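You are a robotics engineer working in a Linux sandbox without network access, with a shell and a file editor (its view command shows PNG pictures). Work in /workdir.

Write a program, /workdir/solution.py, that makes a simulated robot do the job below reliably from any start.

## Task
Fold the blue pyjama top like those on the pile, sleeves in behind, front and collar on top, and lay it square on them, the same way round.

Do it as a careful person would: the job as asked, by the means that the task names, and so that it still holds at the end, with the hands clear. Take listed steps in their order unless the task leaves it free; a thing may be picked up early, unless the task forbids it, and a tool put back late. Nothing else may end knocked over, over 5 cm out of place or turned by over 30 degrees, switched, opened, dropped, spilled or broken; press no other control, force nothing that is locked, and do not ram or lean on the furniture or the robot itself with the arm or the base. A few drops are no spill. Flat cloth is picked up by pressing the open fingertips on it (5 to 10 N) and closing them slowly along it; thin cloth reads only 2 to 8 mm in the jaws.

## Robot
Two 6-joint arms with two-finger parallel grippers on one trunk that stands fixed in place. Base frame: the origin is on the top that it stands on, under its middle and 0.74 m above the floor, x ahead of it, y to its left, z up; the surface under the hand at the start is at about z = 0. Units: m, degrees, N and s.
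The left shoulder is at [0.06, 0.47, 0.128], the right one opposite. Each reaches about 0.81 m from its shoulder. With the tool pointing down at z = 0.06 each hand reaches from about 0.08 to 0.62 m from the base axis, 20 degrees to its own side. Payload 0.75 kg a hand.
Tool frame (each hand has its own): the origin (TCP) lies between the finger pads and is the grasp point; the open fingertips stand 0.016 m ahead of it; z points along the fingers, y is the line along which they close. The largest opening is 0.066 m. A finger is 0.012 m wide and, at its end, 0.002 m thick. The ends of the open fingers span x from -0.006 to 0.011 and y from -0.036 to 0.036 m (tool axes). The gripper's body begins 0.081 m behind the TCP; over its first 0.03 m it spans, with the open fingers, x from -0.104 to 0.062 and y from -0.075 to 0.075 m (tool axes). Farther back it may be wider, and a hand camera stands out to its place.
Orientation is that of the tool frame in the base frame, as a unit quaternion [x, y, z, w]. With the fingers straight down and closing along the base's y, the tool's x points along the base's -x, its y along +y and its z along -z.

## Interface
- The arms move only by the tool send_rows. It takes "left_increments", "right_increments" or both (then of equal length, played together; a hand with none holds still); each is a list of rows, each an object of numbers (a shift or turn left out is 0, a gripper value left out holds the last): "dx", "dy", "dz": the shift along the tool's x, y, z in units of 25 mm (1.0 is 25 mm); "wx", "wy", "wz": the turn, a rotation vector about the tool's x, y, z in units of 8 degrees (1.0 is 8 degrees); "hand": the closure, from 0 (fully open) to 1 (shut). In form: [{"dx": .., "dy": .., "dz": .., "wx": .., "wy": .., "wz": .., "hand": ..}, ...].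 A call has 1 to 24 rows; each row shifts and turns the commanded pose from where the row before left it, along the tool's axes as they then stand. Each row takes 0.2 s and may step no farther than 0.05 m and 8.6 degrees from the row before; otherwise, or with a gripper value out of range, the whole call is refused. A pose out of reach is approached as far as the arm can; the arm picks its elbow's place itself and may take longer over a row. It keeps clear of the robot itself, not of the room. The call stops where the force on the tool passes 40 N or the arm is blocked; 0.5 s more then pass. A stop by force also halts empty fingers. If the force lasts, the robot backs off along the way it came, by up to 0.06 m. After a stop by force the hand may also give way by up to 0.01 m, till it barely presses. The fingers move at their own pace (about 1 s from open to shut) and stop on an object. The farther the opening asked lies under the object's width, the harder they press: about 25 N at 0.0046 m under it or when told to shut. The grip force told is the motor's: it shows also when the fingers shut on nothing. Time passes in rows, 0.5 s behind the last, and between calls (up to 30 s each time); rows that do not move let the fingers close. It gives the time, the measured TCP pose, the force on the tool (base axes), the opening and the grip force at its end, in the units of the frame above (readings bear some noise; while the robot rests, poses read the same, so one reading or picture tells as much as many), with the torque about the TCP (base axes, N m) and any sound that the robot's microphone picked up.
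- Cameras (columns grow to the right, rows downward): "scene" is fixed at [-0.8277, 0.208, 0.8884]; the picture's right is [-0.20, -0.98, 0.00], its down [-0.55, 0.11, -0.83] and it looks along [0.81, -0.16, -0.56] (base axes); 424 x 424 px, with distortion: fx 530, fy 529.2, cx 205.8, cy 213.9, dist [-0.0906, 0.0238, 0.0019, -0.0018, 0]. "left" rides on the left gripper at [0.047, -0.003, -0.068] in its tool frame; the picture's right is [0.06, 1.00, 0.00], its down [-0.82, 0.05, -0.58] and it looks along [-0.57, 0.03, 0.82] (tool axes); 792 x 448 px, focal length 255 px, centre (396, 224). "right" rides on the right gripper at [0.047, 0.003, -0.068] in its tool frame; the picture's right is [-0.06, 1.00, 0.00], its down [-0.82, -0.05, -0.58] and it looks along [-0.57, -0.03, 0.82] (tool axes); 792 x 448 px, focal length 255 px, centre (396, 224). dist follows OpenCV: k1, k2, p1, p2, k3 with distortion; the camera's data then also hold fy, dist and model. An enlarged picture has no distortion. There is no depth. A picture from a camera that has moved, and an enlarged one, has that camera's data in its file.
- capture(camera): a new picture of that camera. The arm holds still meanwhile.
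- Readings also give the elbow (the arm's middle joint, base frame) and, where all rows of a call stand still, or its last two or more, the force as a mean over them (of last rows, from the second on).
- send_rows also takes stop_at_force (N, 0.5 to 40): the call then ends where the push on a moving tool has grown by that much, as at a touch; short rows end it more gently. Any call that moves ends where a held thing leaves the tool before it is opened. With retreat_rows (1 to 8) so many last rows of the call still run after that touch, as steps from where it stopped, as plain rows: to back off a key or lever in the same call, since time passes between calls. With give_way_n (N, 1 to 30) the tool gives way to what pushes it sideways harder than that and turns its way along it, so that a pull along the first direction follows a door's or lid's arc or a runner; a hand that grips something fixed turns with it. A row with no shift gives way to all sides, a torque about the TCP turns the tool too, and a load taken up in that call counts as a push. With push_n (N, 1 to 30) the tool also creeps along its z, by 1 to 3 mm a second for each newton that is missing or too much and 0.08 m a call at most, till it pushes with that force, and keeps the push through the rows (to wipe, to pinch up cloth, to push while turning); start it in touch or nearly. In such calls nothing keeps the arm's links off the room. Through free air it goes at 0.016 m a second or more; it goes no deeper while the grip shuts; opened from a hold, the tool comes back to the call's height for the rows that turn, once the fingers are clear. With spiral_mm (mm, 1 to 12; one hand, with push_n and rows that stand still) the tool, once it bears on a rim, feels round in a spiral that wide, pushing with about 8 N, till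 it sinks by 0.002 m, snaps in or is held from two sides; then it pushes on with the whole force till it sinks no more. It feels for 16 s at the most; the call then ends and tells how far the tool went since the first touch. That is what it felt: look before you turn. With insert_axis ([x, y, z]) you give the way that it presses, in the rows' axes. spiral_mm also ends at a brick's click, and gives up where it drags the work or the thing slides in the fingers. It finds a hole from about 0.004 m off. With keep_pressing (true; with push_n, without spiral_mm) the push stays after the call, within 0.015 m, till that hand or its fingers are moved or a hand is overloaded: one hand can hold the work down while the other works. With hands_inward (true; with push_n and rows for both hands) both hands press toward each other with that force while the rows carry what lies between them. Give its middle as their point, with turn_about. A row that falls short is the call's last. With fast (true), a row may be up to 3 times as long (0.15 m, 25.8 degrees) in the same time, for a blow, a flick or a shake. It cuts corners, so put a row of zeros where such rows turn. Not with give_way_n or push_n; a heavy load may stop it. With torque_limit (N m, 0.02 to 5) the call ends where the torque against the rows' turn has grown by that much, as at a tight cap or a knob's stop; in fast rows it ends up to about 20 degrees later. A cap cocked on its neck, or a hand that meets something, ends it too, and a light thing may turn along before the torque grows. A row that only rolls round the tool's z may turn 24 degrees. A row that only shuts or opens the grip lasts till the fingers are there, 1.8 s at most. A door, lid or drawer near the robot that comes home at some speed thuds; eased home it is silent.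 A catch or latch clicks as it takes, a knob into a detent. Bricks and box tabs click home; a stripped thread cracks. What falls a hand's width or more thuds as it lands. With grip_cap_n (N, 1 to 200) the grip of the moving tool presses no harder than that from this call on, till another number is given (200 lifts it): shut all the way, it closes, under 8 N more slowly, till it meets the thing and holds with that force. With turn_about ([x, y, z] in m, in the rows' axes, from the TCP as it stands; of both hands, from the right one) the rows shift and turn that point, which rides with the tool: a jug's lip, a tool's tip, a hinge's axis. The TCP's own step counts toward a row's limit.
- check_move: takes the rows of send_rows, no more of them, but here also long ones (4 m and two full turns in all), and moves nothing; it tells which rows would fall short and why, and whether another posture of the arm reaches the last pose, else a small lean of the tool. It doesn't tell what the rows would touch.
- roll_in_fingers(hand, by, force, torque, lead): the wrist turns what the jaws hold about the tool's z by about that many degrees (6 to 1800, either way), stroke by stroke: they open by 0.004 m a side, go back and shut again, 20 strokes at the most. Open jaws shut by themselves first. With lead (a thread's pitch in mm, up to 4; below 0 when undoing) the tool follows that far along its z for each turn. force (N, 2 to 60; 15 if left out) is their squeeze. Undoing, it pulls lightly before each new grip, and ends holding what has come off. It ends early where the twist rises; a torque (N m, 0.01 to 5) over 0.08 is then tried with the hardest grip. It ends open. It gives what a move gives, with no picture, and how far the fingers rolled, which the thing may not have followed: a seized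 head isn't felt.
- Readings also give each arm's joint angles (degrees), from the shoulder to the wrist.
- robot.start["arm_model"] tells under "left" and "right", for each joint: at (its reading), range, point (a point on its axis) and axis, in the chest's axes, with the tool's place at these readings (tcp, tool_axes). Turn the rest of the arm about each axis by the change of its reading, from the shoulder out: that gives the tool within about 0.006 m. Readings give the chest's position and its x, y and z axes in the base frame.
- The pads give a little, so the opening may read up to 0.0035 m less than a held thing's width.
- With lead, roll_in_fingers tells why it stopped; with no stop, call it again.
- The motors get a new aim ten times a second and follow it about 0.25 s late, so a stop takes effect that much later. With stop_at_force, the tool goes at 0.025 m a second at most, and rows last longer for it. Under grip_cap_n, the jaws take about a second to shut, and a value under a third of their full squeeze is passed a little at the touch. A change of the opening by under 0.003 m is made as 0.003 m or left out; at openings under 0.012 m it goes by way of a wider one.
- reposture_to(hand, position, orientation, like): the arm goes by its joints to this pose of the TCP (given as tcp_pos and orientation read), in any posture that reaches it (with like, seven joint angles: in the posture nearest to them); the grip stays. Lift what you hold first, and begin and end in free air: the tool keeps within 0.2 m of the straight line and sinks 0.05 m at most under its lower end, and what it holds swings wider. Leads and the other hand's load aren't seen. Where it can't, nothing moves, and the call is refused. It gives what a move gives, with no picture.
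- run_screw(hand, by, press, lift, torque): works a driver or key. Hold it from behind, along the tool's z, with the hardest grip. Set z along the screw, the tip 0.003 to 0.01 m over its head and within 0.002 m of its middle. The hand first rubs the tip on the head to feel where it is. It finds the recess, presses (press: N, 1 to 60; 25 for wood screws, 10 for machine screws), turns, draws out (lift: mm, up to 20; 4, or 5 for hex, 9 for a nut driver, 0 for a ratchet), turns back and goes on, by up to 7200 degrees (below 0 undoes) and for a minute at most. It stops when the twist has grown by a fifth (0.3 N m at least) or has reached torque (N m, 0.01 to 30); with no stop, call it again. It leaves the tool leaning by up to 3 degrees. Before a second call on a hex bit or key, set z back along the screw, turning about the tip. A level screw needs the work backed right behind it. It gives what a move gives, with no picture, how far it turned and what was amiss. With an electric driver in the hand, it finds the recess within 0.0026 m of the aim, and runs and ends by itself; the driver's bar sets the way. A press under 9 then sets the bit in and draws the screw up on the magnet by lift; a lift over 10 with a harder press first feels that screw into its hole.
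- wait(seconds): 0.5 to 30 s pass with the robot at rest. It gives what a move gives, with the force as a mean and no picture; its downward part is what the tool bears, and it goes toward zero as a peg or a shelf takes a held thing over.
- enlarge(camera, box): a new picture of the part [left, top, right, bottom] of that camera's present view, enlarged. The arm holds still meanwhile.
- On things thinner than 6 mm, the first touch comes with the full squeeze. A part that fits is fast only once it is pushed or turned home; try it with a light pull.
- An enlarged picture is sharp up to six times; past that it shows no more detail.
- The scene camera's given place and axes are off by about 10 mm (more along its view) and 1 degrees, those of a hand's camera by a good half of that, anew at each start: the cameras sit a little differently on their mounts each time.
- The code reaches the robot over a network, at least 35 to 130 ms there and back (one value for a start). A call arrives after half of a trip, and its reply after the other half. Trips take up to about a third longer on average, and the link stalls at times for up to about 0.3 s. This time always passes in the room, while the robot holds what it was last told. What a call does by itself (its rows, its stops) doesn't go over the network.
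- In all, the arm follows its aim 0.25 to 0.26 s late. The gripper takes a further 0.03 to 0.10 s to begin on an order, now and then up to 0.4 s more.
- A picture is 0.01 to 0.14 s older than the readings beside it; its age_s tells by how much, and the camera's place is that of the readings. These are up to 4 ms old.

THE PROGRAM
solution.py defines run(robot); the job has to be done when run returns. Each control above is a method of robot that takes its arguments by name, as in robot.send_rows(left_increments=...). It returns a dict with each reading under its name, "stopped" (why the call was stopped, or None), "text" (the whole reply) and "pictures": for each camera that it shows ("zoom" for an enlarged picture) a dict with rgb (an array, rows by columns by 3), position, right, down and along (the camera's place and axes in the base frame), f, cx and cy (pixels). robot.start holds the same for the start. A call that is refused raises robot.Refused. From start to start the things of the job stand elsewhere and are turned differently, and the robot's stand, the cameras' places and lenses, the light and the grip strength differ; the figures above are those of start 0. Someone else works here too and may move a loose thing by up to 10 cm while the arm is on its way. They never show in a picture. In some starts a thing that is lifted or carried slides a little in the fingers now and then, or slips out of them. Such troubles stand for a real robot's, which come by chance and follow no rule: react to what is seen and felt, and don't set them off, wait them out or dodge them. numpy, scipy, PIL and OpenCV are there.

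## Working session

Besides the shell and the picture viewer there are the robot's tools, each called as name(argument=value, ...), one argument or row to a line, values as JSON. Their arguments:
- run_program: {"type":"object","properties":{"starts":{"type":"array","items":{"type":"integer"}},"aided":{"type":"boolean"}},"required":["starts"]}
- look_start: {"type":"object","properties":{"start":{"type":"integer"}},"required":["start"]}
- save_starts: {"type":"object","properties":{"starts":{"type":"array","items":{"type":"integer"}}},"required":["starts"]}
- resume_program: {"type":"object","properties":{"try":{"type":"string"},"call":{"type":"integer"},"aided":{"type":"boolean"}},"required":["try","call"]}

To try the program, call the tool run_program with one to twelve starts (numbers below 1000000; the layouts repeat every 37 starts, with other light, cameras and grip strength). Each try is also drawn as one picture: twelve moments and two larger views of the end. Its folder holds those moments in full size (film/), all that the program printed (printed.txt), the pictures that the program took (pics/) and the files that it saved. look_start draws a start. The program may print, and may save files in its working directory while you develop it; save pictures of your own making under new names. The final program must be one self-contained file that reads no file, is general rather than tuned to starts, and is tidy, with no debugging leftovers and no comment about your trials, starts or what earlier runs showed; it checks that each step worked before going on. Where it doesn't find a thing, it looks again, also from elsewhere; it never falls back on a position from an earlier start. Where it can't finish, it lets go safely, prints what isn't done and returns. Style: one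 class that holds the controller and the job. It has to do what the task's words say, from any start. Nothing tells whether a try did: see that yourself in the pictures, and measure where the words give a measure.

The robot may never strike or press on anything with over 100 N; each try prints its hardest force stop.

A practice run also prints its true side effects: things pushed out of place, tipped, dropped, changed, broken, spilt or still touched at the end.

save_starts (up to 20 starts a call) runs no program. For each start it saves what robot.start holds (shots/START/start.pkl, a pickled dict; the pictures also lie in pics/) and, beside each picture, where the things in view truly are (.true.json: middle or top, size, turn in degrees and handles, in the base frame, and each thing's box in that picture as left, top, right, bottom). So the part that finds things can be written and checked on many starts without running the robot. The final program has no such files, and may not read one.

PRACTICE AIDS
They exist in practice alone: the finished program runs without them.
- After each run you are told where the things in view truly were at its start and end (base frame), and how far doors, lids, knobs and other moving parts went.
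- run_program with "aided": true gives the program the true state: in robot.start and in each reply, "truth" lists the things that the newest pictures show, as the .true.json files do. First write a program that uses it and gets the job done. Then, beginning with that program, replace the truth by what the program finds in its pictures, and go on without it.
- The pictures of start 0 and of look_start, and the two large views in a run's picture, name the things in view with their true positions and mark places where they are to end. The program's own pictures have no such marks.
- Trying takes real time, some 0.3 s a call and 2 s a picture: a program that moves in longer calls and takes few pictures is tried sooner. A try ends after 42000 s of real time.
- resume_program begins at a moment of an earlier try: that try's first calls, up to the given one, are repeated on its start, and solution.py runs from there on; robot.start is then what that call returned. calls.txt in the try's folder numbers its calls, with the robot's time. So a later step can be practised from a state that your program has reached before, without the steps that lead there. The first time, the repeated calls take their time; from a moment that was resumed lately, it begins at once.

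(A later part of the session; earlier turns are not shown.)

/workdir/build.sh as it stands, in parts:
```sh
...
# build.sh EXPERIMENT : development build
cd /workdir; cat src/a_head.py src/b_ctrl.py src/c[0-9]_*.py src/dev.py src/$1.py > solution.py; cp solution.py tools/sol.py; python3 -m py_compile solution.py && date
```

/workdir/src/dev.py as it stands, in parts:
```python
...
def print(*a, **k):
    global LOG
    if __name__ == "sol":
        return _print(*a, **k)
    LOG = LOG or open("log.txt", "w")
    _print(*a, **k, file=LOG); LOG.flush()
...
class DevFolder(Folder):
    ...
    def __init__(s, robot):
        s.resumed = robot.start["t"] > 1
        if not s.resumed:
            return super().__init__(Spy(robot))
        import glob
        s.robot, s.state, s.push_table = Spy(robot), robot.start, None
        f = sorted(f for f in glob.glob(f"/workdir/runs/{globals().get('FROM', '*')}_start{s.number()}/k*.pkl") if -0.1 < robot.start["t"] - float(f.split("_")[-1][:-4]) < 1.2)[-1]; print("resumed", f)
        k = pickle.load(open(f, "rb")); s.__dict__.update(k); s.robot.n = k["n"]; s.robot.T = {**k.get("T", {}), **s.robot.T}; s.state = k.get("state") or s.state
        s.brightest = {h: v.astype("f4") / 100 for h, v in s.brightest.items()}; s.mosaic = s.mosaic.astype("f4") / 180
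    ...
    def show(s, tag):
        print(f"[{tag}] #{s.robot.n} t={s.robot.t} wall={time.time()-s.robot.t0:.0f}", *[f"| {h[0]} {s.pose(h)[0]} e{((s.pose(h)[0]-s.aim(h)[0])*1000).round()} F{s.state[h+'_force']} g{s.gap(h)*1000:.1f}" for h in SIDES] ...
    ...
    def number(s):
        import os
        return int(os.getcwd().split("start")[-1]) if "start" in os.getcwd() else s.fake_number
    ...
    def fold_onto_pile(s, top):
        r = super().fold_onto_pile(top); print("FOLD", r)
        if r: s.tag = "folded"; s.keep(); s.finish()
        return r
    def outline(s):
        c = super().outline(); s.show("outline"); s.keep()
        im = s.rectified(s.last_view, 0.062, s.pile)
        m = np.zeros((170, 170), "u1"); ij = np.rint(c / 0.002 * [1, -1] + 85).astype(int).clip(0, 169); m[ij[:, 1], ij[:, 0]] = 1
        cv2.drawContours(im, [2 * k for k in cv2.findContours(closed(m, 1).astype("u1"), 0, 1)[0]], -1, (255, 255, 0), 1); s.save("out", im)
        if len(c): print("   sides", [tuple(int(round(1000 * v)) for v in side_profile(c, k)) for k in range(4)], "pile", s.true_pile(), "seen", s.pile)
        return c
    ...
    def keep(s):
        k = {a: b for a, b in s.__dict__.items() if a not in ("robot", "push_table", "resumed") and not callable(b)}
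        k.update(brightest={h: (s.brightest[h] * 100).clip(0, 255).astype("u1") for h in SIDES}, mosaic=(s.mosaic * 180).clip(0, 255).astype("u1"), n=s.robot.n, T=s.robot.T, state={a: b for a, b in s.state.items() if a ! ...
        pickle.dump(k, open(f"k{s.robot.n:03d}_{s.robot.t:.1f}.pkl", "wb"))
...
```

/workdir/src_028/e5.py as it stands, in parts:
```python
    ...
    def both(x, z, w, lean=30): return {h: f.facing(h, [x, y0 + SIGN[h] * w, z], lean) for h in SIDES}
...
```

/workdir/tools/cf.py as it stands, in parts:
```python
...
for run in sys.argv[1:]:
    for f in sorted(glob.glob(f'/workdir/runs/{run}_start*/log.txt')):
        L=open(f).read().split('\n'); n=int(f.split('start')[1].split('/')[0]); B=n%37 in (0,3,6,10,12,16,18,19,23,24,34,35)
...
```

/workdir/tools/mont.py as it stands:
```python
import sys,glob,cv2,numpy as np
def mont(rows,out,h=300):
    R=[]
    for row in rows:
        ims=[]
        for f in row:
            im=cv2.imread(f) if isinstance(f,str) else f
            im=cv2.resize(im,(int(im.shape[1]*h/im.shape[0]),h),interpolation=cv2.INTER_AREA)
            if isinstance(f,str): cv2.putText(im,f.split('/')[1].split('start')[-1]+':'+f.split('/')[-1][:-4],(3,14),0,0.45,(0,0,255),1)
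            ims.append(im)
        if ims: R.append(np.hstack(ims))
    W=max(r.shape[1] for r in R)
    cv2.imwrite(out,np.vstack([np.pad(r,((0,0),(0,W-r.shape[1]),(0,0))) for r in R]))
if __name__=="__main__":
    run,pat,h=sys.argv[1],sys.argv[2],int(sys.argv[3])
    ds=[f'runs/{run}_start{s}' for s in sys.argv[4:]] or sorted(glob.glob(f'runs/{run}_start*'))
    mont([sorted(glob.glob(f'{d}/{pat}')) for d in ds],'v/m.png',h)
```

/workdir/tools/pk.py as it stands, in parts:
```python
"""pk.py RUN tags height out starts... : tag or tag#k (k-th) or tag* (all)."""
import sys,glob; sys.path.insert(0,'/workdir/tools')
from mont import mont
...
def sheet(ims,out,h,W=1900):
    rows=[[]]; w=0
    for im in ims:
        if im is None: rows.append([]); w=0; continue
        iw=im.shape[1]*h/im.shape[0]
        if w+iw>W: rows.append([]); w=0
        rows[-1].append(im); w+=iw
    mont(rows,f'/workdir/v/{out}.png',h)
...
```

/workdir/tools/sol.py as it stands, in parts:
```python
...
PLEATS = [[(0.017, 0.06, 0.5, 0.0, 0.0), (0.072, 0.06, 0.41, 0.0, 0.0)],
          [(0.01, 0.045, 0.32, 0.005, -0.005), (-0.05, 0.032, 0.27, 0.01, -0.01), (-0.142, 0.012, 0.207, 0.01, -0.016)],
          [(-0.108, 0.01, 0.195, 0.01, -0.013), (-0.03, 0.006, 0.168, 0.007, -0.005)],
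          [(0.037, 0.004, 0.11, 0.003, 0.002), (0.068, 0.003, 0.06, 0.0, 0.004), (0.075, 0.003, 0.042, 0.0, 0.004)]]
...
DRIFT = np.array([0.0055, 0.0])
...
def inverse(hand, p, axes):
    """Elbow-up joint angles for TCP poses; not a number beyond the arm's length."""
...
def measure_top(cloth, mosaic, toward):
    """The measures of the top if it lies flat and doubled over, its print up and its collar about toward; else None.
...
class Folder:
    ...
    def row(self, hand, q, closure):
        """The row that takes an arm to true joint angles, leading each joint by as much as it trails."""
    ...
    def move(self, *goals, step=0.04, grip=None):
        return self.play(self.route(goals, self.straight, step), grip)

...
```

View /workdir/v/m.png

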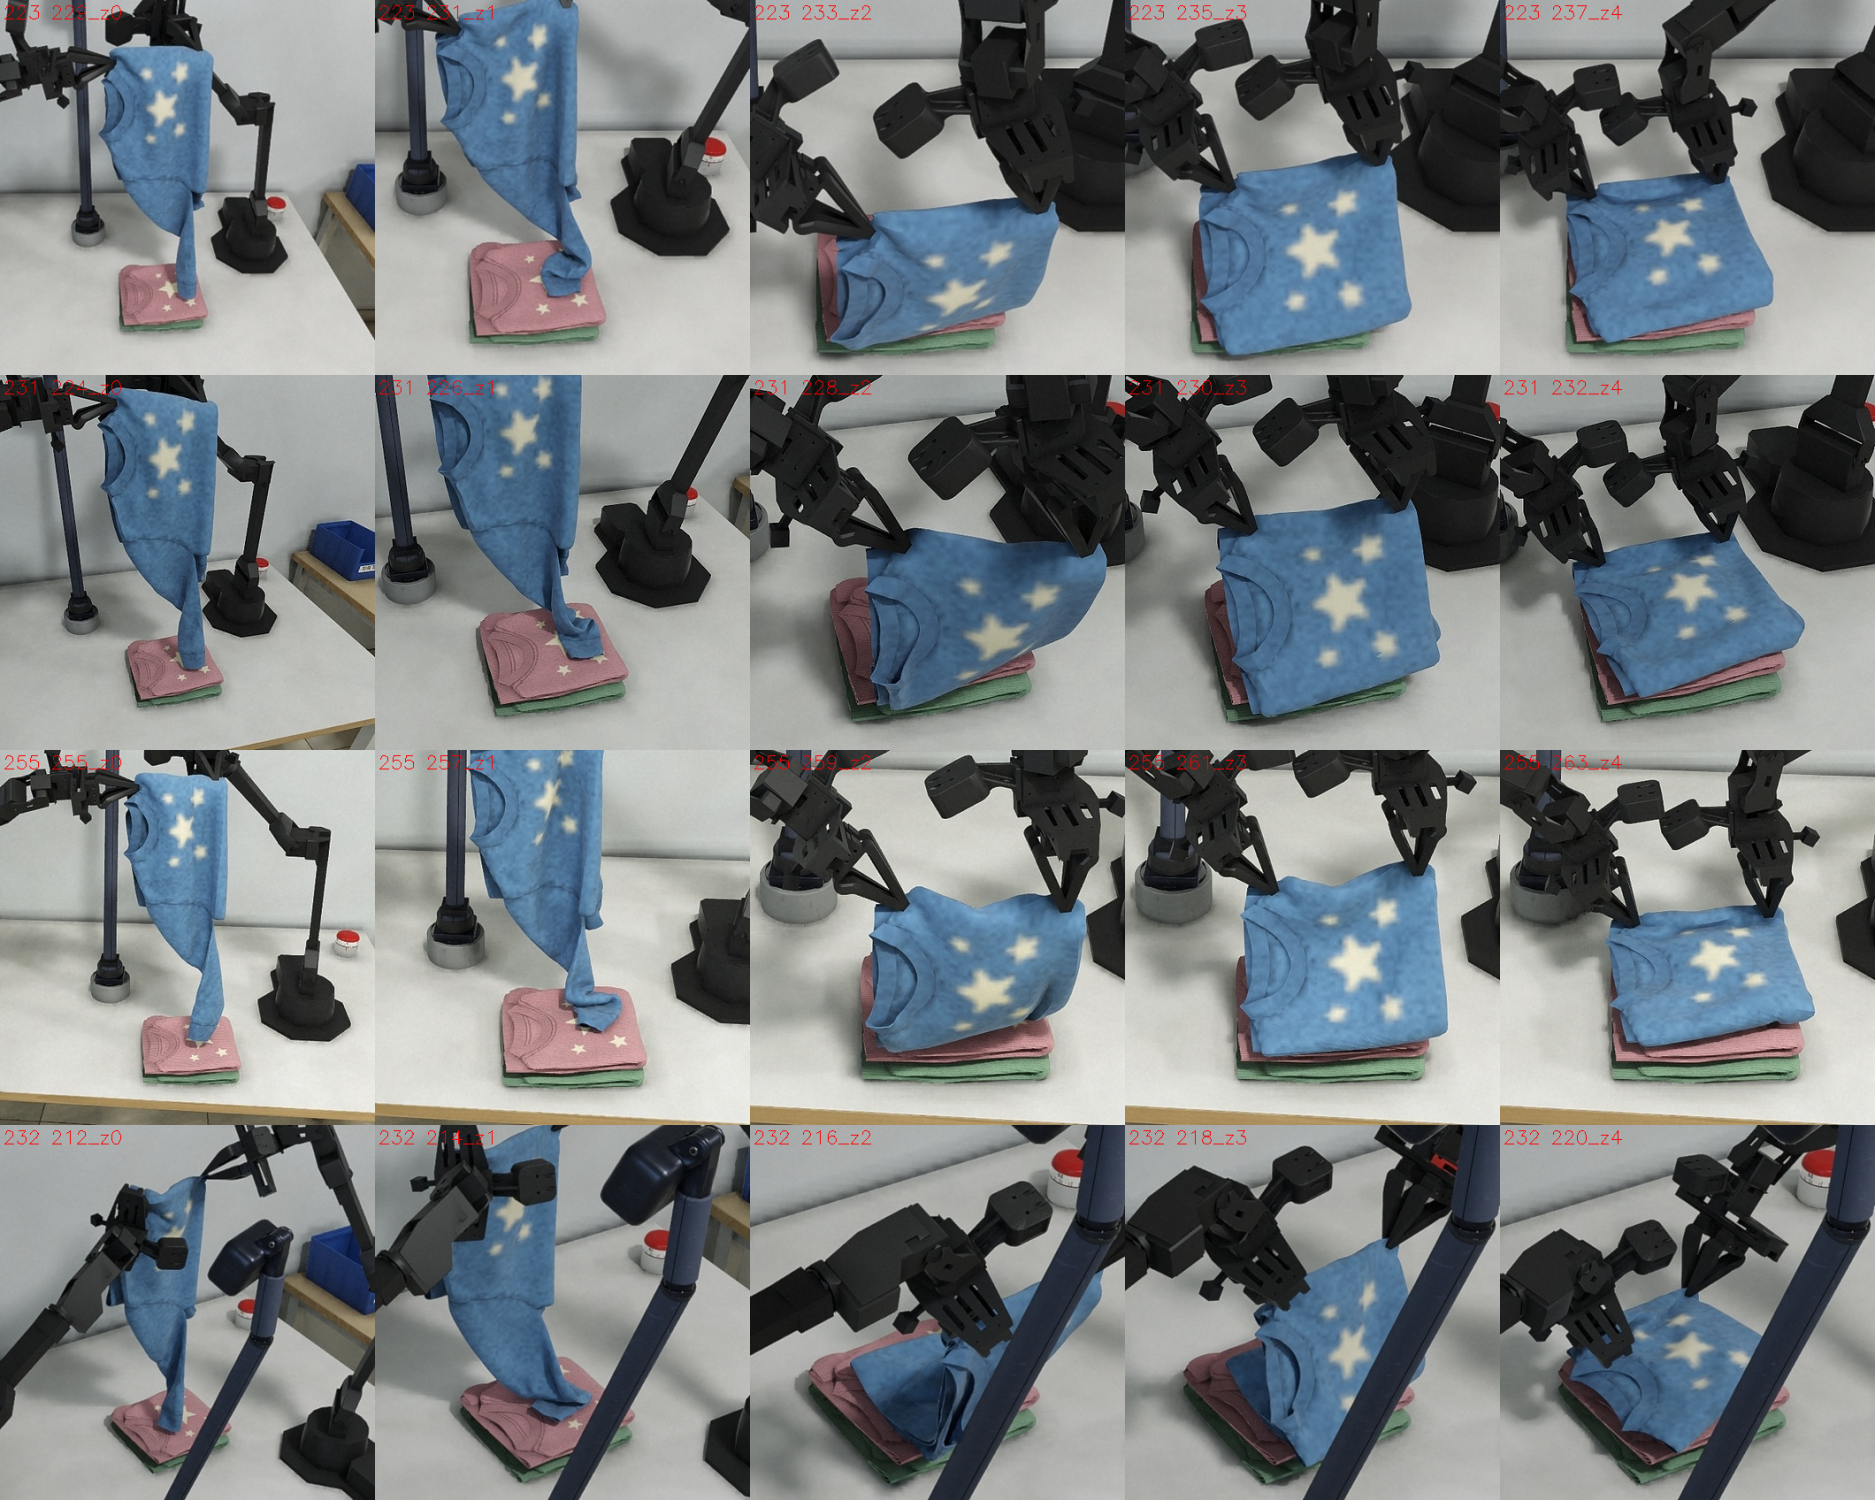

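```bash
cd /workdir && for s in 223 231 256 246 232; do echo == $s; grep -E "sides|TUCK|tips" runs/028_start$s/log.txt | sed 's/ pile.*//' | cut -c1-230; done; python3 - <<'E'
import cv2,glob,sys
sys.path.insert(0,'tools')
from pk import sheet
ims=[]
for s in (223,231,256,246):
    for f in sorted(glob.glob(f'runs/028_start{s}/s*_end.jpg')):
        im=cv2.imread(f); im=im[:, :860].copy(); cv2.putText(im,str(s),(3,16),0,0.6,(0,0,255),2); ims.append(im)
sheet(ims,'m',340)
E
```

```text
== 223
   sides [(2, 108, 106), (40, 97, 88), (-26, 108, 105), (-12, 116, 107)]
TUCK [ 3.    -0.012  0.116  0.105  0.058]
      tips [(-6, -144, 38), (-6, -124, 36), (-11, -124, 58), (-11, -118, 59), (-10, -112, 58), (-9, -104, 58), (-7, -97, 58), (-12, -145, 62)] lean 50.0
   sides [(2, 108, 106), (40, 97, 88), (-22, 108, 105), (-8, 116, 107)]
TUCK [ 3.    -0.02   0.116  0.105  0.059]
      tips [(-15, -147, 39), (-16, -125, 37), (-18, -124, 58), (-18, -118, 60), (-18, -111, 60), (-18, -104, 59), (-16, -96, 59), (-17, -145, 62)] lean 50.0
   sides [(4, 108, 106), (42, 97, 88), (-22, 108, 105), (-4, 116, 107)]
TUCK [3.    0.008 0.116 0.105 0.058]
      tips [(11, -149, 38), (12, -126, 36), (8, -122, 61), (7, -117, 62), (10, -111, 58), (13, -104, 56), (10, -96, 59), (13, -145, 61)] lean 35.0
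   sides [(4, 108, 106), (40, 97, 88), (-26, 108, 105), (-4, 116, 107)]
TUCK [ 3.    -0.004  0.116  0.105  0.063]
      tips [(1, -148, 38), (1, -126, 36), (-5, -123, 65), (-4, -117, 65), (-1, -112, 63), (0, -104, 62), (-1, -96, 64), (-1, -146, 66)] lean 45.0
   sides [(4, 108, 106), (40, 97, 88), (-24, 108, 105), (-4, 116, 107)]
TUCK [ 3.    -0.01   0.116  0.105  0.057]
      tips [(-5, -147, 38), (-5, -126, 37), (-8, -122, 56), (-7, -117, 57), (-6, -111, 58), (-9, -105, 59), (-10, -96, 58), (-6, -146, 59)] lean 50.0
   sides [(4, 108, 106), (40, 97, 88), (-28, 108, 105), (-4, 116, 107)]
== 231
   sides [(22, 103, 99), (-88, 103, 92), (-36, 111, 107), (-56, 122, 110)]
TUCK [ 3.    -0.056  0.122  0.105  0.058]
      tips [(-54, -153, 36), (-52, -125, 34), (-54, -124, 61), (-55, -117, 61), (-54, -111, 60), (-54, -104, 58), (-54, -97, 57), (-55, -153, 60)] lean 50.0
   sides [(22, 103, 98), (-90, 103, 92), (-36, 111, 107), (8, 118, 107)]
TUCK [ 3.    -0.004  0.118  0.105  0.059]
      tips [(-2, -147, 36), (1, -123, 35), (-2, -122, 63), (-3, -116, 63), (-2, -110, 60), (-1, -103, 57), (-2, -96, 58), (-3, -147, 62)] lean 50.0
   sides [(22, 103, 99), (-90, 103, 92), (-38, 111, 107), (8, 116, 108)]
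== 256
   sides [(66, 112, 101), (48, 109, 93), (-66, 114, 92), (-44, 113, 98)]
TUCK [ 3.    -0.044  0.113  0.098  0.058]
      tips [(-42, -141, 38), (-43, -122, 35), (-45, -122, 59), (-43, -116, 61), (-42, -106, 59), (-44, -96, 57), (-45, -87, 58), (-42, -139, 63)] lean 50.0
   sides [(66, 111, 101), (48, 109, 93), (-68, 114, 92), (-8, 111, 98)]
TUCK [ 2.    -0.068  0.114  0.092  0.058]
      tips [(-140, 60, 36), (-120, 62, 35), (-119, 61, 60), (-111, 62, 60), (-99, 61, 58), (-91, 62, 58), (-80, 62, 58), (-140, 64, 61)] lean 50.0
   sides [(64, 114, 101), (44, 110, 93), (-76, 102, 90), (-10, 113, 98)]
TUCK [ 3.    -0.022  0.113  0.098  0.059]
      tips [(-23, -142, 38), (-23, -122, 35), (-23, -121, 59), (-22, -114, 62), (-24, -106, 60), (-24, -95, 59), (-24, -88, 60), (-19, -139, 61)] lean 50.0
   sides [(64, 114, 102), (44, 110, 93), (-72, 100, 90), (-4, 113, 99)]
TUCK [3.    0.008 0.113 0.099 0.058]
      tips [(6, -139, 34), (5, -122, 32), (7, -121, 62), (8, -113, 62), (8, -105, 60), (7, -97, 59), (7, -89, 58), (10, -139, 59)] lean 50.0
   sides [(64, 114, 101), (44, 110, 94), (-76, 102, 90), (2, 115, 99)]
TUCK [3.    0.002 0.115 0.099 0.063]
      tips [(2, -143, 37), (-1, -121, 34), (2, -122, 65), (4, -116, 66), (0, -105, 62), (0, -96, 62), (0, -87, 63), (4, -142, 71)] lean 50.0
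   sides [(64, 113, 101), (44, 110, 93), (-72, 100, 90), (-8, 113, 100)]
TUCK [ 3.    -0.014  0.113  0.1    0.057]
      tips [(-15, -141, 36), (-16, -123, 33), (-15, -120, 59), (-14, -113, 59), (-15, -105, 57), (-15, -98, 57), (-15, -90, 57), (-11, -140, 62)] lean 50.0
   sides [(64, 113, 101), (44, 110, 93), (-72, 100, 90), (-8, 113, 100)]
== 246
   sides [(56, 103, 96), (46, 106, 95), (-70, 115, 94), (-38, 116, 97)]
TUCK [ 3.    -0.038  0.116  0.097  0.058]
      tips [(-38, -141, 39), (-39, -120, 36), (-38, -120, 60), (-37, -112, 61), (-38, -102, 58), (-38, -93, 57), (-40, -84, 57), (-35, -142, 62)] lean 50.0
   sides [(56, 103, 96), (46, 106, 95), (-68, 115, 94), (-28, 114, 97)]
TUCK [ 3.    -0.04   0.114  0.097  0.059]
      tips [(-40, -140, 35), (-41, -120, 35), (-40, -119, 63), (-38, -111, 63), (-40, -103, 59), (-42, -94, 58), (-43, -85, 57), (-36, -138, 65)] lean 50.0
   sides [(56, 103, 96), (46, 106, 95), (-68, 115, 95), (-28, 114, 97)]
TUCK [ 3.    -0.016  0.114  0.097  0.058]
      tips [(-16, -141, 38), (-17, -120, 36), (-17, -118, 60), (-15, -112, 60), (-16, -102, 59), (-17, -93, 58), (-17, -84, 58), (-16, -139, 61)] lean 50.0
   sides [(56, 103, 96), (46, 106, 95), (-66, 115, 94), (-32, 111, 95)]
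TUCK [ 3.    -0.032  0.111  0.095  0.063]
      tips [(-32, -137, 37), (-32, -122, 35), (-33, -119, 63), (-33, -111, 64), (-32, -102, 64), (-32, -92, 64), (-34, -82, 62), (-33, -134, 67)] lean 50.0
   sides [(56, 103, 96), (46, 106, 95), (-64, 115, 94), (-28, 111, 94)]
TUCK [ 3.    -0.034  0.111  0.094  0.057]
      tips [(-34, -136, 38), (-34, -120, 36), (-35, -120, 58), (-34, -111, 59), (-35, -101, 57), (-35, -96, 56), (-36, -95, 56), (-28, -148, 61)] lean 50.0
   sides [(72, 108, 97), (42, 122, 109), (-76, 109, 89), (-24, 97, 84)]
TUCK [ 2.    -0.076  0.109  0.089  0.058]
      tips [(-139, 53, 34), (-126, 54, 33), (-125, 55, 57), (-116, 55, 59), (-105, 57, 58), (-94, 57, 59), (-83, 57, 59), (-138, 57, 64)] lean 45.0
   sides [(70, 108, 97), (34, 124, 110), (-36, 95, 89), (-24, 97, 84)]
== 232
   sides [(34, 98, 93), (52, 104, 89), (-78, 116, 87), (-18, 113, 95)]
TUCK [ 3.    -0.018  0.113  0.095  0.058]
      tips [(-23, -139, 39), (-24, -122, 36), (-27, -118, 58), (-26, -112, 58), (-25, -102, 58), (-25, -93, 58), (-25, -83, 59), (-21, -140, 64)] lean 50.0
   sides [(34, 98, 93), (52, 104, 89), (-78, 116, 88), (-8, 113, 95)]
TUCK [ 3.    -0.02   0.113  0.095  0.059]
      tips [(-26, -140, 38), (-26, -121, 35), (-29, -120, 61), (-27, -112, 61), (-26, -103, 60), (-27, -91, 58), (-27, -82, 59), (-25, -138, 65)] lean 50.0
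   sides [(34, 98, 93), (52, 102, 89), (-72, 114, 88), (-14, 115, 95)]
TUCK [ 3.    -0.002  0.115  0.095  0.058]
      tips [(-10, -140, 39), (-10, -120, 36), (-10, -121, 58), (-8, -112, 60), (-8, -103, 58), (-9, -92, 58), (-9, -83, 58), (-7, -140, 64)] lean 50.0
   sides [(66, 100, 94), (52, 104, 89), (-74, 116, 87), (-14, 109, 94)]
TUCK [ 2.    -0.074  0.116  0.087  0.058]
      tips [(-145, 70, 35), (-125, 70, 34), (-122, 70, 59), (-113, 71, 59), (-102, 72, 59), (-90, 71, 58), (-78, 71, 57), (-146, 74, 64)] lean 50.0
   sides [(68, 100, 94), (46, 108, 90), (-38, 94, 86), (-16, 109, 94)]
TUCK [ 3.    -0.016  0.109  0.094  0.063]
      tips [(-25, -135, 38), (-22, -121, 37), (-25, -120, 62), (-24, -112, 63), (-22, -101, 64), (-23, -92, 64), (-23, -82, 63), (-21, -135, 68)] lean 50.0
   sides [(66, 100, 94), (46, 108, 90), (-34, 94, 87), (-12, 109, 94)]
TUCK [ 3.    -0.018  0.109  0.094  0.057]
      tips [(-27, -135, 38), (-26, -121, 35), (-26, -120, 57), (-25, -112, 58), (-24, -103, 57), (-24, -92, 58), (-26, -83, 57), (-23, -134, 62)] lean 50.0
   sides [(50, 100, 94), (46, 108, 89), (-40, 93, 86), (-24, 108, 94)]
```

View /workdir/v/m.png

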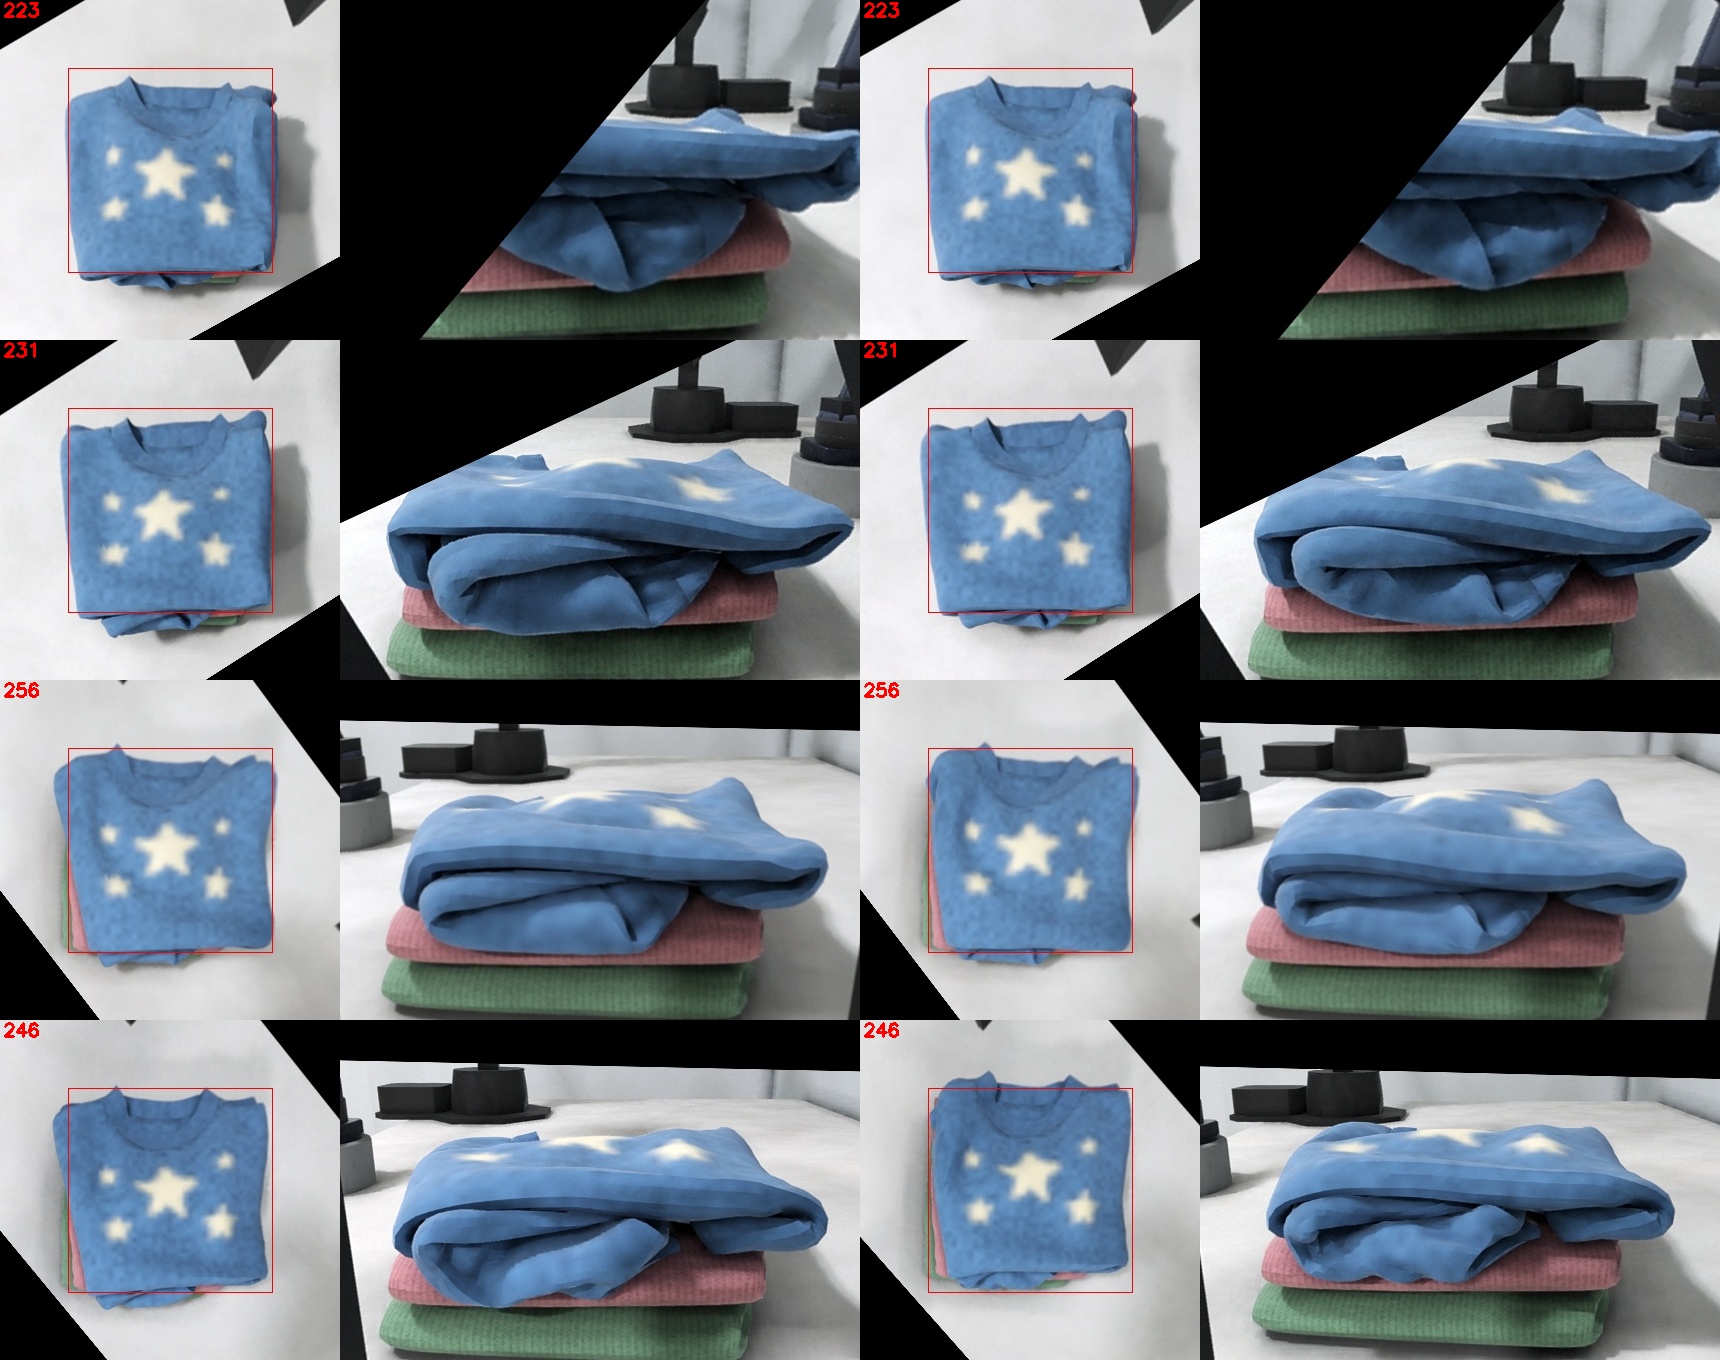

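```bash
cd /workdir && for s in 223 231 255 256 246 232 241 225 240; do echo == $s; grep -E "in pile" runs/028_start$s/log.txt | sed 's/in pile: //; s/cuffs.shoulders.neck//' | cut -c1-200; done; grep -n "z0" runs/028_start{231,256,246,223}/log.txt | cut -c1-80; ls runs/028_start231/k* runs/028_start256/k*
```

```text
== 223
      hands [[28, -29], [12, 117]]  [[-70, -58], [-9, -64], [25, 85], [-12, 88], [-16, 120]] z [79, 286, 558, 344, 509]
      hands [[91, -32], [76, 115]]  [[-50, -52], [50, -66], [88, 94], [61, 74], [57, 124]] z [57, 157, 409, 200, 362]
      hands [[-139, -79], [-131, 72]]  [[-49, -52], [15, -64], [-123, 45], [-70, 63], [-156, 87]] z [56, 75, 207, 54, 166]
      hands [[-26, -83], [-23, 67]]  [[-49, -52], [13, -64], [-8, 42], [-72, 62], [-54, 85]] z [56, 75, 157, 55, 118]
      hands [[84, -86], [79, 68]]  [[-49, -52], [19, -65], [72, 45], [-71, 63], [6, 88]] z [55, 69, 53, 53, 60]
== 231
      hands [[24, -26], [10, 120]]  [[-66, -51], [-7, -55], [22, 99], [-1, 104], [0, 128]] z [68, 261, 550, 341, 508]
      hands [[87, -28], [74, 120]]  [[-60, -61], [46, -31], [84, 102], [63, 97], [70, 134]] z [57, 131, 407, 202, 368]
      hands [[-163, -74], [-114, 65]]  [[-59, -61], [12, -58], [-115, 46], [-72, 65], [-131, 88]] z [57, 68, 198, 53, 163]
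      hands [[-33, -81], [-19, 64]]  [[-59, -61], [12, -59], [-19, 44], [-73, 65], [-54, 86]] z [56, 68, 147, 55, 116]
      hands [[81, -80], [77, 69]]  [[-58, -61], [16, -62], [57, 50], [-73, 65], [2, 89]] z [55, 57, 53, 53, 59]
== 255
      hands [[34, -29], [21, 120]]  [[-46, 6], [62, -29], [40, 86], [2, 89], [6, 121]] z [79, 284, 554, 343, 509]
      hands [[95, -30], [85, 122]]  [[-36, -7], [109, -52], [102, 93], [57, 90], [70, 132]] z [65, 151, 404, 200, 364]
      hands [[-146, -74], [-111, 73]]  [[-37, -7], [49, -72], [-103, 39], [-56, 66], [-131, 93]] z [56, 60, 198, 53, 166]
      hands [[-23, -81], [-11, 66]]  [[-37, -8], [47, -73], [0, 35], [-57, 66], [-44, 87]] z [56, 57, 145, 53, 120]
      hands [[88, -83], [88, 70]]  [[-35, -5], [48, -73], [61, 43], [-56, 66], [12, 90]] z [55, 53, 53, 53, 59]
== 256
      hands [[-11, 121], [-1, -36]]  [[-50, 24], [18, -46], [7, 101], [7, 127], [18, 138]] z [55, 287, 577, 334, 504]
      hands [[54, 123], [68, -37]]  [[-52, 19], [69, -54], [78, 103], [74, 117], [80, 141]] z [57, 149, 436, 199, 369]
      hands [[-147, 77], [-153, -83]]  [[-53, 18], [4, -66], [-130, 53], [-74, 82], [-145, 98]] z [56, 53, 215, 53, 161]
      hands [[-42, 73], [-36, -89]]  [[-53, 19], [5, -67], [-30, 51], [-75, 82], [-59, 94]] z [55, 53, 179, 53, 127]
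      hands [[62, 69], [76, -86]]  [[-52, 18], [7, -68], [62, 46], [-74, 81], [1, 94]] z [56, 53, 68, 53, 56]
== 246
      hands [[-12, 121], [-1, -27]]  [[-38, 19], [28, -60], [17, 98], [6, 112], [16, 133]] z [57, 277, 565, 327, 498]
      hands [[56, 126], [68, -27]]  [[-35, 13], [87, -53], [88, 108], [64, 118], [81, 139]] z [55, 138, 431, 202, 372]
      hands [[-126, 73], [-170, -72]]  [[-35, 12], [20, -83], [-107, 50], [-71, 74], [-136, 92]] z [54, 56, 206, 53, 162]
      hands [[-30, 74], [-40, -81]]  [[-35, 12], [21, -83], [-21, 54], [-72, 74], [-52, 90]] z [54, 56, 164, 53, 123]
      hands [[67, 74], [76, -80]]  [[-34, 12], [23, -83], [53, 54], [-71, 74], [-3, 92]] z [54, 54, 60, 53, 60]
== 232
      hands [[-15, 125], [-9, -29]]  [[-55, 27], [28, -61], [17, 105], [14, 124], [17, 142]] z [56, 279, 567, 331, 504]
      hands [[51, 126], [61, -31]]  [[-56, 23], [87, -55], [83, 109], [75, 124], [80, 146]] z [58, 142, 431, 202, 373]
      hands [[-149, 80], [-159, -76]]  [[-57, 22], [10, -71], [-129, 61], [-66, 89], [-158, 97]] z [56, 54, 207, 53, 158]
      hands [[-41, 73], [-42, -81]]  [[-57, 22], [10, -71], [-27, 56], [-68, 87], [-61, 97]] z [56, 54, 167, 53, 127]
      hands [[58, 69], [68, -84]]  [[-56, 22], [11, -72], [53, 57], [-67, 87], [-3, 93]] z [56, 53, 58, 53, 54]
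== 241
      hands [[-11, 129], [-3, -27]]  [[-49, 43], [39, -39], [10, 104], [6, 126], [19, 135]] z [56, 275, 579, 330, 501]
      hands [[52, 131], [63, -26]]  [[-52, 38], [90, -42], [78, 112], [63, 125], [75, 141]] z [58, 141, 444, 204, 374]
      hands [[-139, 83], [-164, -72]]  [[-53, 37], [15, -54], [-122, 62], [-81, 86], [-149, 99]] z [56, 54, 220, 58, 167]
      hands [[-38, 80], [-40, -79]]  [[-53, 37], [15, -54], [-25, 60], [-87, 84], [-53, 93]] z [56, 54, 180, 58, 128]
      hands [[61, 80], [72, -78]]  [[-52, 37], [16, -54], [62, 61], [-85, 84], [-3, 97]] z [56, 53, 65, 54, 55]
== 225
      hands [[-9, 123], [-3, -32]]  [[-20, 23], [26, -49], [19, 91], [5, 114], [4, 128]] z [56, 279, 574, 327, 500]
      hands [[56, 125], [66, -31]]  [[-15, 23], [86, -49], [87, 96], [68, 115], [69, 131]] z [57, 142, 438, 200, 373]
      hands [[-135, 79], [-163, -74]]  [[-15, 23], [18, -66], [-116, 46], [-72, 85], [-144, 90]] z [56, 53, 219, 53, 166]
      hands [[-35, 74], [-38, -81]]  [[-15, 23], [18, -66], [-22, 46], [-75, 84], [-59, 86]] z [56, 53, 179, 53, 132]
      hands [[64, 75], [73, -81]]  [[-15, 23], [19, -67], [58, 45], [-74, 83], [-9, 84]] z [56, 53, 66, 53, 59]
== 240
      hands [[-17, 127], [-7, -29]]  [[-64, 10], [54, -48], [14, 104], [-2, 127], [5, 143]] z [56, 281, 576, 333, 505]
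      hands [[53, 128], [64, -28]]  [[-63, 5], [120, -40], [87, 107], [61, 129], [71, 145]] z [57, 140, 433, 201, 373]
      hands [[-138, 79], [-165, -75]]  [[-63, 5], [37, -72], [-114, 58], [-71, 91], [-145, 103]] z [55, 54, 205, 53, 163]
      hands [[-37, 77], [-42, -80]]  [[-63, 5], [37, -72], [-22, 58], [-71, 91], [-53, 100]] z [55, 54, 163, 53, 126]
      hands [[62, 76], [71, -80]]  [[-62, 5], [38, -72], [50, 60], [-71, 91], [0, 101]] z [55, 53, 57, 53, 55]
runs/028_start231/log.txt:54:[z0] #224 t=269.2 wall=1744 | l [0.218 0.225 0.58 ]
runs/028_start256/log.txt:51:[z0] #213 t=259.3 wall=1796 | l [ 0.264 -0.088  0.5
runs/028_start246/log.txt:54:[z0] #226 t=274.9 wall=1868 | l [ 0.264 -0.076  0.5
runs/028_start223/log.txt:52:[z0] #229 t=284.4 wall=1782 | l [0.218 0.223 0.588]
runs/028_start231/k071_55.5.pkl
runs/028_start231/k175_177.4.pkl
runs/028_start231/k197_214.6.pkl
runs/028_start231/k212_237.9.pkl
runs/028_start231/k235_283.9.pkl
runs/028_start231/k255_306.8.pkl
runs/028_start231/k268_320.9.pkl
runs/028_start231/k281_334.9.pkl
runs/028_start256/k071_55.7.pkl
runs/028_start256/k162_164.8.pkl
runs/028_start256/k185_200.5.pkl
runs/028_start256/k200_224.4.pkl
runs/028_start256/k224_278.6.pkl
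runs/028_start256/k244_299.6.pkl
runs/028_start256/k257_313.7.pkl
runs/028_start256/k270_327.9.pkl
runs/028_start256/k283_341.9.pkl
runs/028_start256/k296_355.6.pkl
runs/028_start256/k309_369.6.pkl
runs/028_start256/k322_383.4.pkl
```

```bash
cd /workdir && sed -n 222,228p runs/028_start246/calls.txt | cut -c1-150; sed -n 220,226p runs/028_start231/calls.txt | cut -c1-150; python3 - <<'E'
s=open('src/dev.py').read()
old=s[s.index('        f = sorted(f for f in glob.glob('):s.index('        k = pickle.load(open(f, "rb"))')]
new='''        fs = sorted(glob.glob(f"/workdir/runs/{globals().get('FROM', '*')}_start{s.number()}/k*.pkl"), key=lambda f: f.split("/k")[-1])
        f = [f for f in fs if robot.start["t"] - float(f.split("_")[-1][:-4]) > -0.1][-1]; print("resumed", f); s.later = fs[fs.index(f) + 1:]
'''
s=s.replace(old,new)
s=s.replace('s.state = k.get("state") or s.state','s.state = robot.start if "left_tcp_pos" in robot.start else k["state"]')
s=s.replace('("robot", "push_table", "resumed")','("robot", "push_table", "resumed", "later")')
s+='''
def next_variant(variants):
    """The resume experiments take their variants in turn from a queue file."""
    import os
    f = "/workdir/queue.txt"; q = open(f).read().split(); open(f, "w").write(" ".join(q[1:]))
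    print("VARIANT", q[0]); open("variant.txt", "w").write(q[0]); return variants[q[0]]
def from_hang(f):
    """Replays the fold dry up to the hang, then goes on for real."""
    top = measure_top(f.cloth, f.mosaic, np.array([-f.side, 0.0])); f.pile = pickle.load(open(f.later[0], "rb"))["pile"]
    def dry(paths, grip=None, **o):
        for h, path in paths.items():
            for pose in path: f.row(h, inverse(h, *pose), None)
        return True
    f.play = dry; f.pinch = lambda *a, **k: True
    def lay(pleats):
        del f.play, f.pinch; f.show("hang")
        for k, part in enumerate(pleats):
            f.move(*part, step=0.022)
            if k in globals().get("SHOTS", ()): f.both(f"z{k + 1}")
    f.lay = lay; f.fold_onto_pile(top)
'''
open('src/dev.py','w').write(s)
open('src/e23.py','w').write('''FROM = "028"; SHOTS = (1,)
END = PLEATS[3]
def P(first, second, third=PLEATS[2]): return dict(PLEATS=[first, second, third, END], DRIFT=np.array([0.003, 0.0]))
V = dict(
    base=P(PLEATS[0], PLEATS[1]),
    on9=P([(0.017, 0.06, 0.5, 0, 0), (0.072, 0.085, 0.41, 0, 0)], [(0.01, 0.095, 0.32, 0.005, -0.005), (-0.05, 0.07, 0.27, 0.01, -0.01), (-0.142, 0.012, 0.207, 0.01, -0.016)]),
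    tilt=P([(0.017, 0.06, 0.5, 0, 0), (0.072, 0.06, 0.41, -0.02, 0)], [(0.01, 0.05, 0.32, -0.035, -0.005), (-0.05, 0.035, 0.27, -0.02, -0.01), (-0.142, 0.012, 0.207, 0.01, -0.016)]),
    on9s=P([(0.017, 0.06, 0.5, 0, 0), (0.072, 0.085, 0.41, 0, 0)], [(0.01, 0.095, 0.32, 0.005, -0.005), (-0.03, 0.09, 0.275, 0.01, -0.01), (-0.08, 0.0, 0.245, 0.01, -0.012), (-0.142, 0.006, 0.207, 0.01, -0.016)]),
)
def experiment(f):
    globals().update(next_variant(V)); from_hang(f); f.outline()
''')
E
echo "on9 tilt on9s base" > queue.txt; ./build.sh e23
```

```text
222 265.9 s send_rows
223 270.1 s send_rows
224 273.3 s send_rows
225 274.9 s wait
226 274.9 s enlarge
227 277.1 s send_rows
228 277.1 s enlarge
220 260.5 s send_rows
221 265.0 s send_rows
222 267.6 s send_rows
223 269.2 s wait
224 269.2 s enlarge
225 271.2 s send_rows
226 271.3 s enlarge
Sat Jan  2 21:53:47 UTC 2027
```

resume_program(
  try="028_start246",
  call=225,
  aided=true,
)

```text
start 246: the program ran to its end; ended at 312 s after 29 calls; force stops 0; side effects: pyjama pile was pushed out of place; picture: runs/032_start246/film.png
truly, at the start (base frame, m): blue pyjama top middle [0.176, 0.076, 0.028], its own corners (two of the hem, then the upper outer ends) [[0.178, 0.172, 0.004], [0.24, -0.028, 0.002], [0.171, 0.06, 0.001], [0.154, 0.068, 0.001]], the middle of its top edge [0.25, 0.061, 0.002], 15% lying open; dial middle [0.548, -0.64, 0.048], turned to 0.0 degrees (shut 0.0, open 355.0); kitchen timer middle [0.548, -0.64, 0.017], turned -105.0 degrees; folded pink pyjama top middle [0.255, -0.26, 0.039], turned -111.0 degrees; folded green pyjama top middle [0.269, -0.253, 0.013], turned -114.0 degrees
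truly, at the end (base frame, m): blue pyjama top middle [0.271, -0.207, 0.066], its own corners (two of the hem, then the upper outer ends) [[0.245, -0.185, 0.054], [0.314, -0.235, 0.055], [0.328, -0.139, 0.057], [0.171, -0.119, 0.038]], the middle of its top edge [0.273, -0.102, 0.058], 23% lying open; folded pink pyjama top middle [0.28, -0.196, 0.039], turned 2.0 degrees; folded green pyjama top middle [0.27, -0.201, 0.013], turned -2.0 degrees
truly, parts that move: dial turns from 0 (shut) to 355 (open) degrees: 0 at the start, 0 to 0 on the way, 0 at the end
```

resume_program(
  try="028_start246",
  call=225,
  aided=true,
)

```text
start 246: the program ran to its end; ended at 313 s after 29 calls; force stops 0; side effects: pyjama pile was pushed out of place; picture: runs/033_start246/film.png
truly, at the start (base frame, m): blue pyjama top middle [0.176, 0.076, 0.028], its own corners (two of the hem, then the upper outer ends) [[0.178, 0.172, 0.004], [0.24, -0.028, 0.002], [0.171, 0.06, 0.001], [0.154, 0.068, 0.001]], the middle of its top edge [0.25, 0.061, 0.002], 15% lying open; dial middle [0.548, -0.64, 0.048], turned to 0.0 degrees (shut 0.0, open 355.0); kitchen timer middle [0.548, -0.64, 0.017], turned -105.0 degrees; folded pink pyjama top middle [0.255, -0.26, 0.039], turned -111.0 degrees; folded green pyjama top middle [0.269, -0.253, 0.013], turned -114.0 degrees
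truly, at the end (base frame, m): blue pyjama top middle [0.27, -0.203, 0.066], its own corners (two of the hem, then the upper outer ends) [[0.246, -0.186, 0.056], [0.324, -0.223, 0.053], [0.331, -0.138, 0.056], [0.168, -0.124, 0.031]], the middle of its top edge [0.272, -0.101, 0.07], 23% lying open; folded pink pyjama top middle [0.28, -0.196, 0.039], turned 2.0 degrees; folded green pyjama top middle [0.27, -0.201, 0.013], turned -2.0 degrees
truly, parts that move: dial turns from 0 (shut) to 355 (open) degrees: 0 at the start, 0 to 0 on the way, 0 at the end
```

resume_program(
  try="028_start246",
  call=225,
  aided=true,
)

```text
start 246: the program ran to its end; ended at 312 s after 29 calls; force stops 0; side effects: pyjama pile was pushed out of place; picture: runs/034_start246/film.png
truly, at the start (base frame, m): blue pyjama top middle [0.176, 0.076, 0.028], its own corners (two of the hem, then the upper outer ends) [[0.178, 0.172, 0.004], [0.24, -0.028, 0.002], [0.171, 0.06, 0.001], [0.154, 0.068, 0.001]], the middle of its top edge [0.25, 0.061, 0.002], 15% lying open; dial middle [0.548, -0.64, 0.048], turned to 0.0 degrees (shut 0.0, open 355.0); kitchen timer middle [0.548, -0.64, 0.017], turned -105.0 degrees; folded pink pyjama top middle [0.255, -0.26, 0.039], turned -111.0 degrees; folded green pyjama top middle [0.269, -0.253, 0.013], turned -114.0 degrees
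truly, at the end (base frame, m): blue pyjama top middle [0.271, -0.209, 0.066], its own corners (two of the hem, then the upper outer ends) [[0.245, -0.185, 0.053], [0.323, -0.237, 0.056], [0.325, -0.14, 0.056], [0.172, -0.132, 0.036]], the middle of its top edge [0.27, -0.106, 0.058], 22% lying open; folded pink pyjama top middle [0.28, -0.196, 0.039], turned 2.0 degrees; folded green pyjama top middle [0.27, -0.201, 0.013], turned -2.0 degrees
truly, parts that move: dial turns from 0 (shut) to 355 (open) degrees: 0 at the start, 0 to 0 on the way, 0 at the end
```

```bash
cd /workdir; cat > tools/rv.py <<'E'
"""rv.py out RUNS... : results of resume experiments: text, top view and side view of each."""
import sys,glob,cv2,re,numpy as np; sys.path.insert(0,'/workdir/tools')
from pk import sheet
ims=[]
for run in sys.argv[2:]:
    for d in sorted(glob.glob(f'/workdir/runs/{run}_start*')):
        v=open(d+'/variant.txt').read() if glob.glob(d+'/variant.txt') else ''; L=open(d+'/log.txt').read().split('\n'); name=f"{run} {d.split('start')[-1]} {v}"
        S=[l for l in L if 'sides' in l]; R=[l for l in L if l.startswith('RESULT')]
        print(name,S and S[-1].split(' pile')[0].strip(),R and re.sub(r'corners.*own|centre.*top|pile.*','',R[-1][7:]).replace(' ',''),*[l for l in L if 'Error' in l or l.strip().startswith('#')])
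        for f in sorted(glob.glob(d+'/s*_end.jpg'))[-1:]:
            im=cv2.imread(f); im=np.hstack([im[20:320,20:320],im[20:320,350:850]]); cv2.putText(im,name,(3,16),0,0.6,(0,0,255),2); ims.append(im)
sheet(ims,sys.argv[1],236)
E
python3 tools/rv.py m 032 033 034; grep -h "hang\]" runs/032*/log.txt | cut -c1-200
```

```text
032 246 on9 sides [(38, 102, 96), (50, 108, 95), (-64, 127, 101), (-40, 102, 91)] [[-35,12],[33,-40],[50,55],[-106,81],[-4,94]]0.092open0.23
033 246 tilt sides [(64, 103, 96), (50, 110, 101), (-60, 132, 95), (-48, 98, 91)] [[-34,11],[43,-29],[53,56],[-109,76],[-5,95]]0.094open0.23
034 246 on9s sides [(-60, 102, 95), (8, 100, 93), (-54, 130, 99), (-42, 107, 95)] [[-35,12],[42,-42],[47,54],[-106,68],[-7,90]]0.092open0.22
[hang] #213 t=0 wall=3 | l [ 0.264 -0.076  0.575] e[ -7. -10.  -9.] F[0.5, -3.1, 2.4] g4.7 | r [ 0.28  -0.224  0.586] e[ 1. -1. -3.] F[2.4, 2.4, 7.8] g4.7
```

View /workdir/v/m.png

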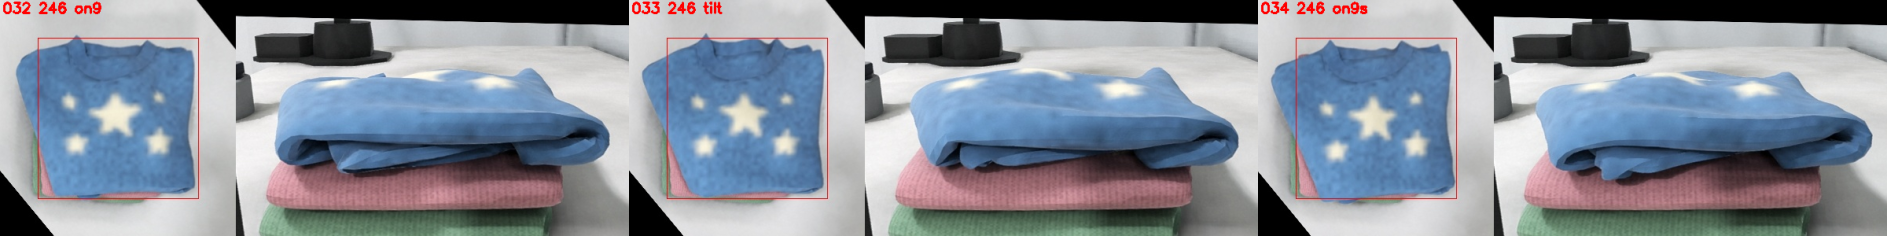

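resume_program(
  try="028_start246",
  call=225,
  aided=true,
)

```text
start 246: the program ran to its end; ended at 311 s after 29 calls; force stops 0; side effects: pyjama pile was pushed out of place; picture: runs/035_start246/film.png
truly, at the start (base frame, m): blue pyjama top middle [0.176, 0.076, 0.028], its own corners (two of the hem, then the upper outer ends) [[0.178, 0.172, 0.004], [0.24, -0.028, 0.002], [0.171, 0.06, 0.001], [0.154, 0.068, 0.001]], the middle of its top edge [0.25, 0.061, 0.002], 15% lying open; dial middle [0.548, -0.64, 0.048], turned to 0.0 degrees (shut 0.0, open 355.0); kitchen timer middle [0.548, -0.64, 0.017], turned -105.0 degrees; folded pink pyjama top middle [0.255, -0.26, 0.039], turned -111.0 degrees; folded green pyjama top middle [0.269, -0.253, 0.013], turned -114.0 degrees
truly, at the end (base frame, m): blue pyjama top middle [0.276, -0.216, 0.066], its own corners (two of the hem, then the upper outer ends) [[0.245, -0.185, 0.054], [0.304, -0.277, 0.053], [0.328, -0.14, 0.064], [0.218, -0.124, 0.053]], the middle of its top edge [0.271, -0.108, 0.06], 22% lying open; folded pink pyjama top middle [0.28, -0.196, 0.039], turned 2.0 degrees; folded green pyjama top middle [0.27, -0.201, 0.013], turned -2.0 degrees
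truly, parts that move: dial turns from 0 (shut) to 355 (open) degrees: 0 at the start, 0 to 0 on the way, 0 at the end
```

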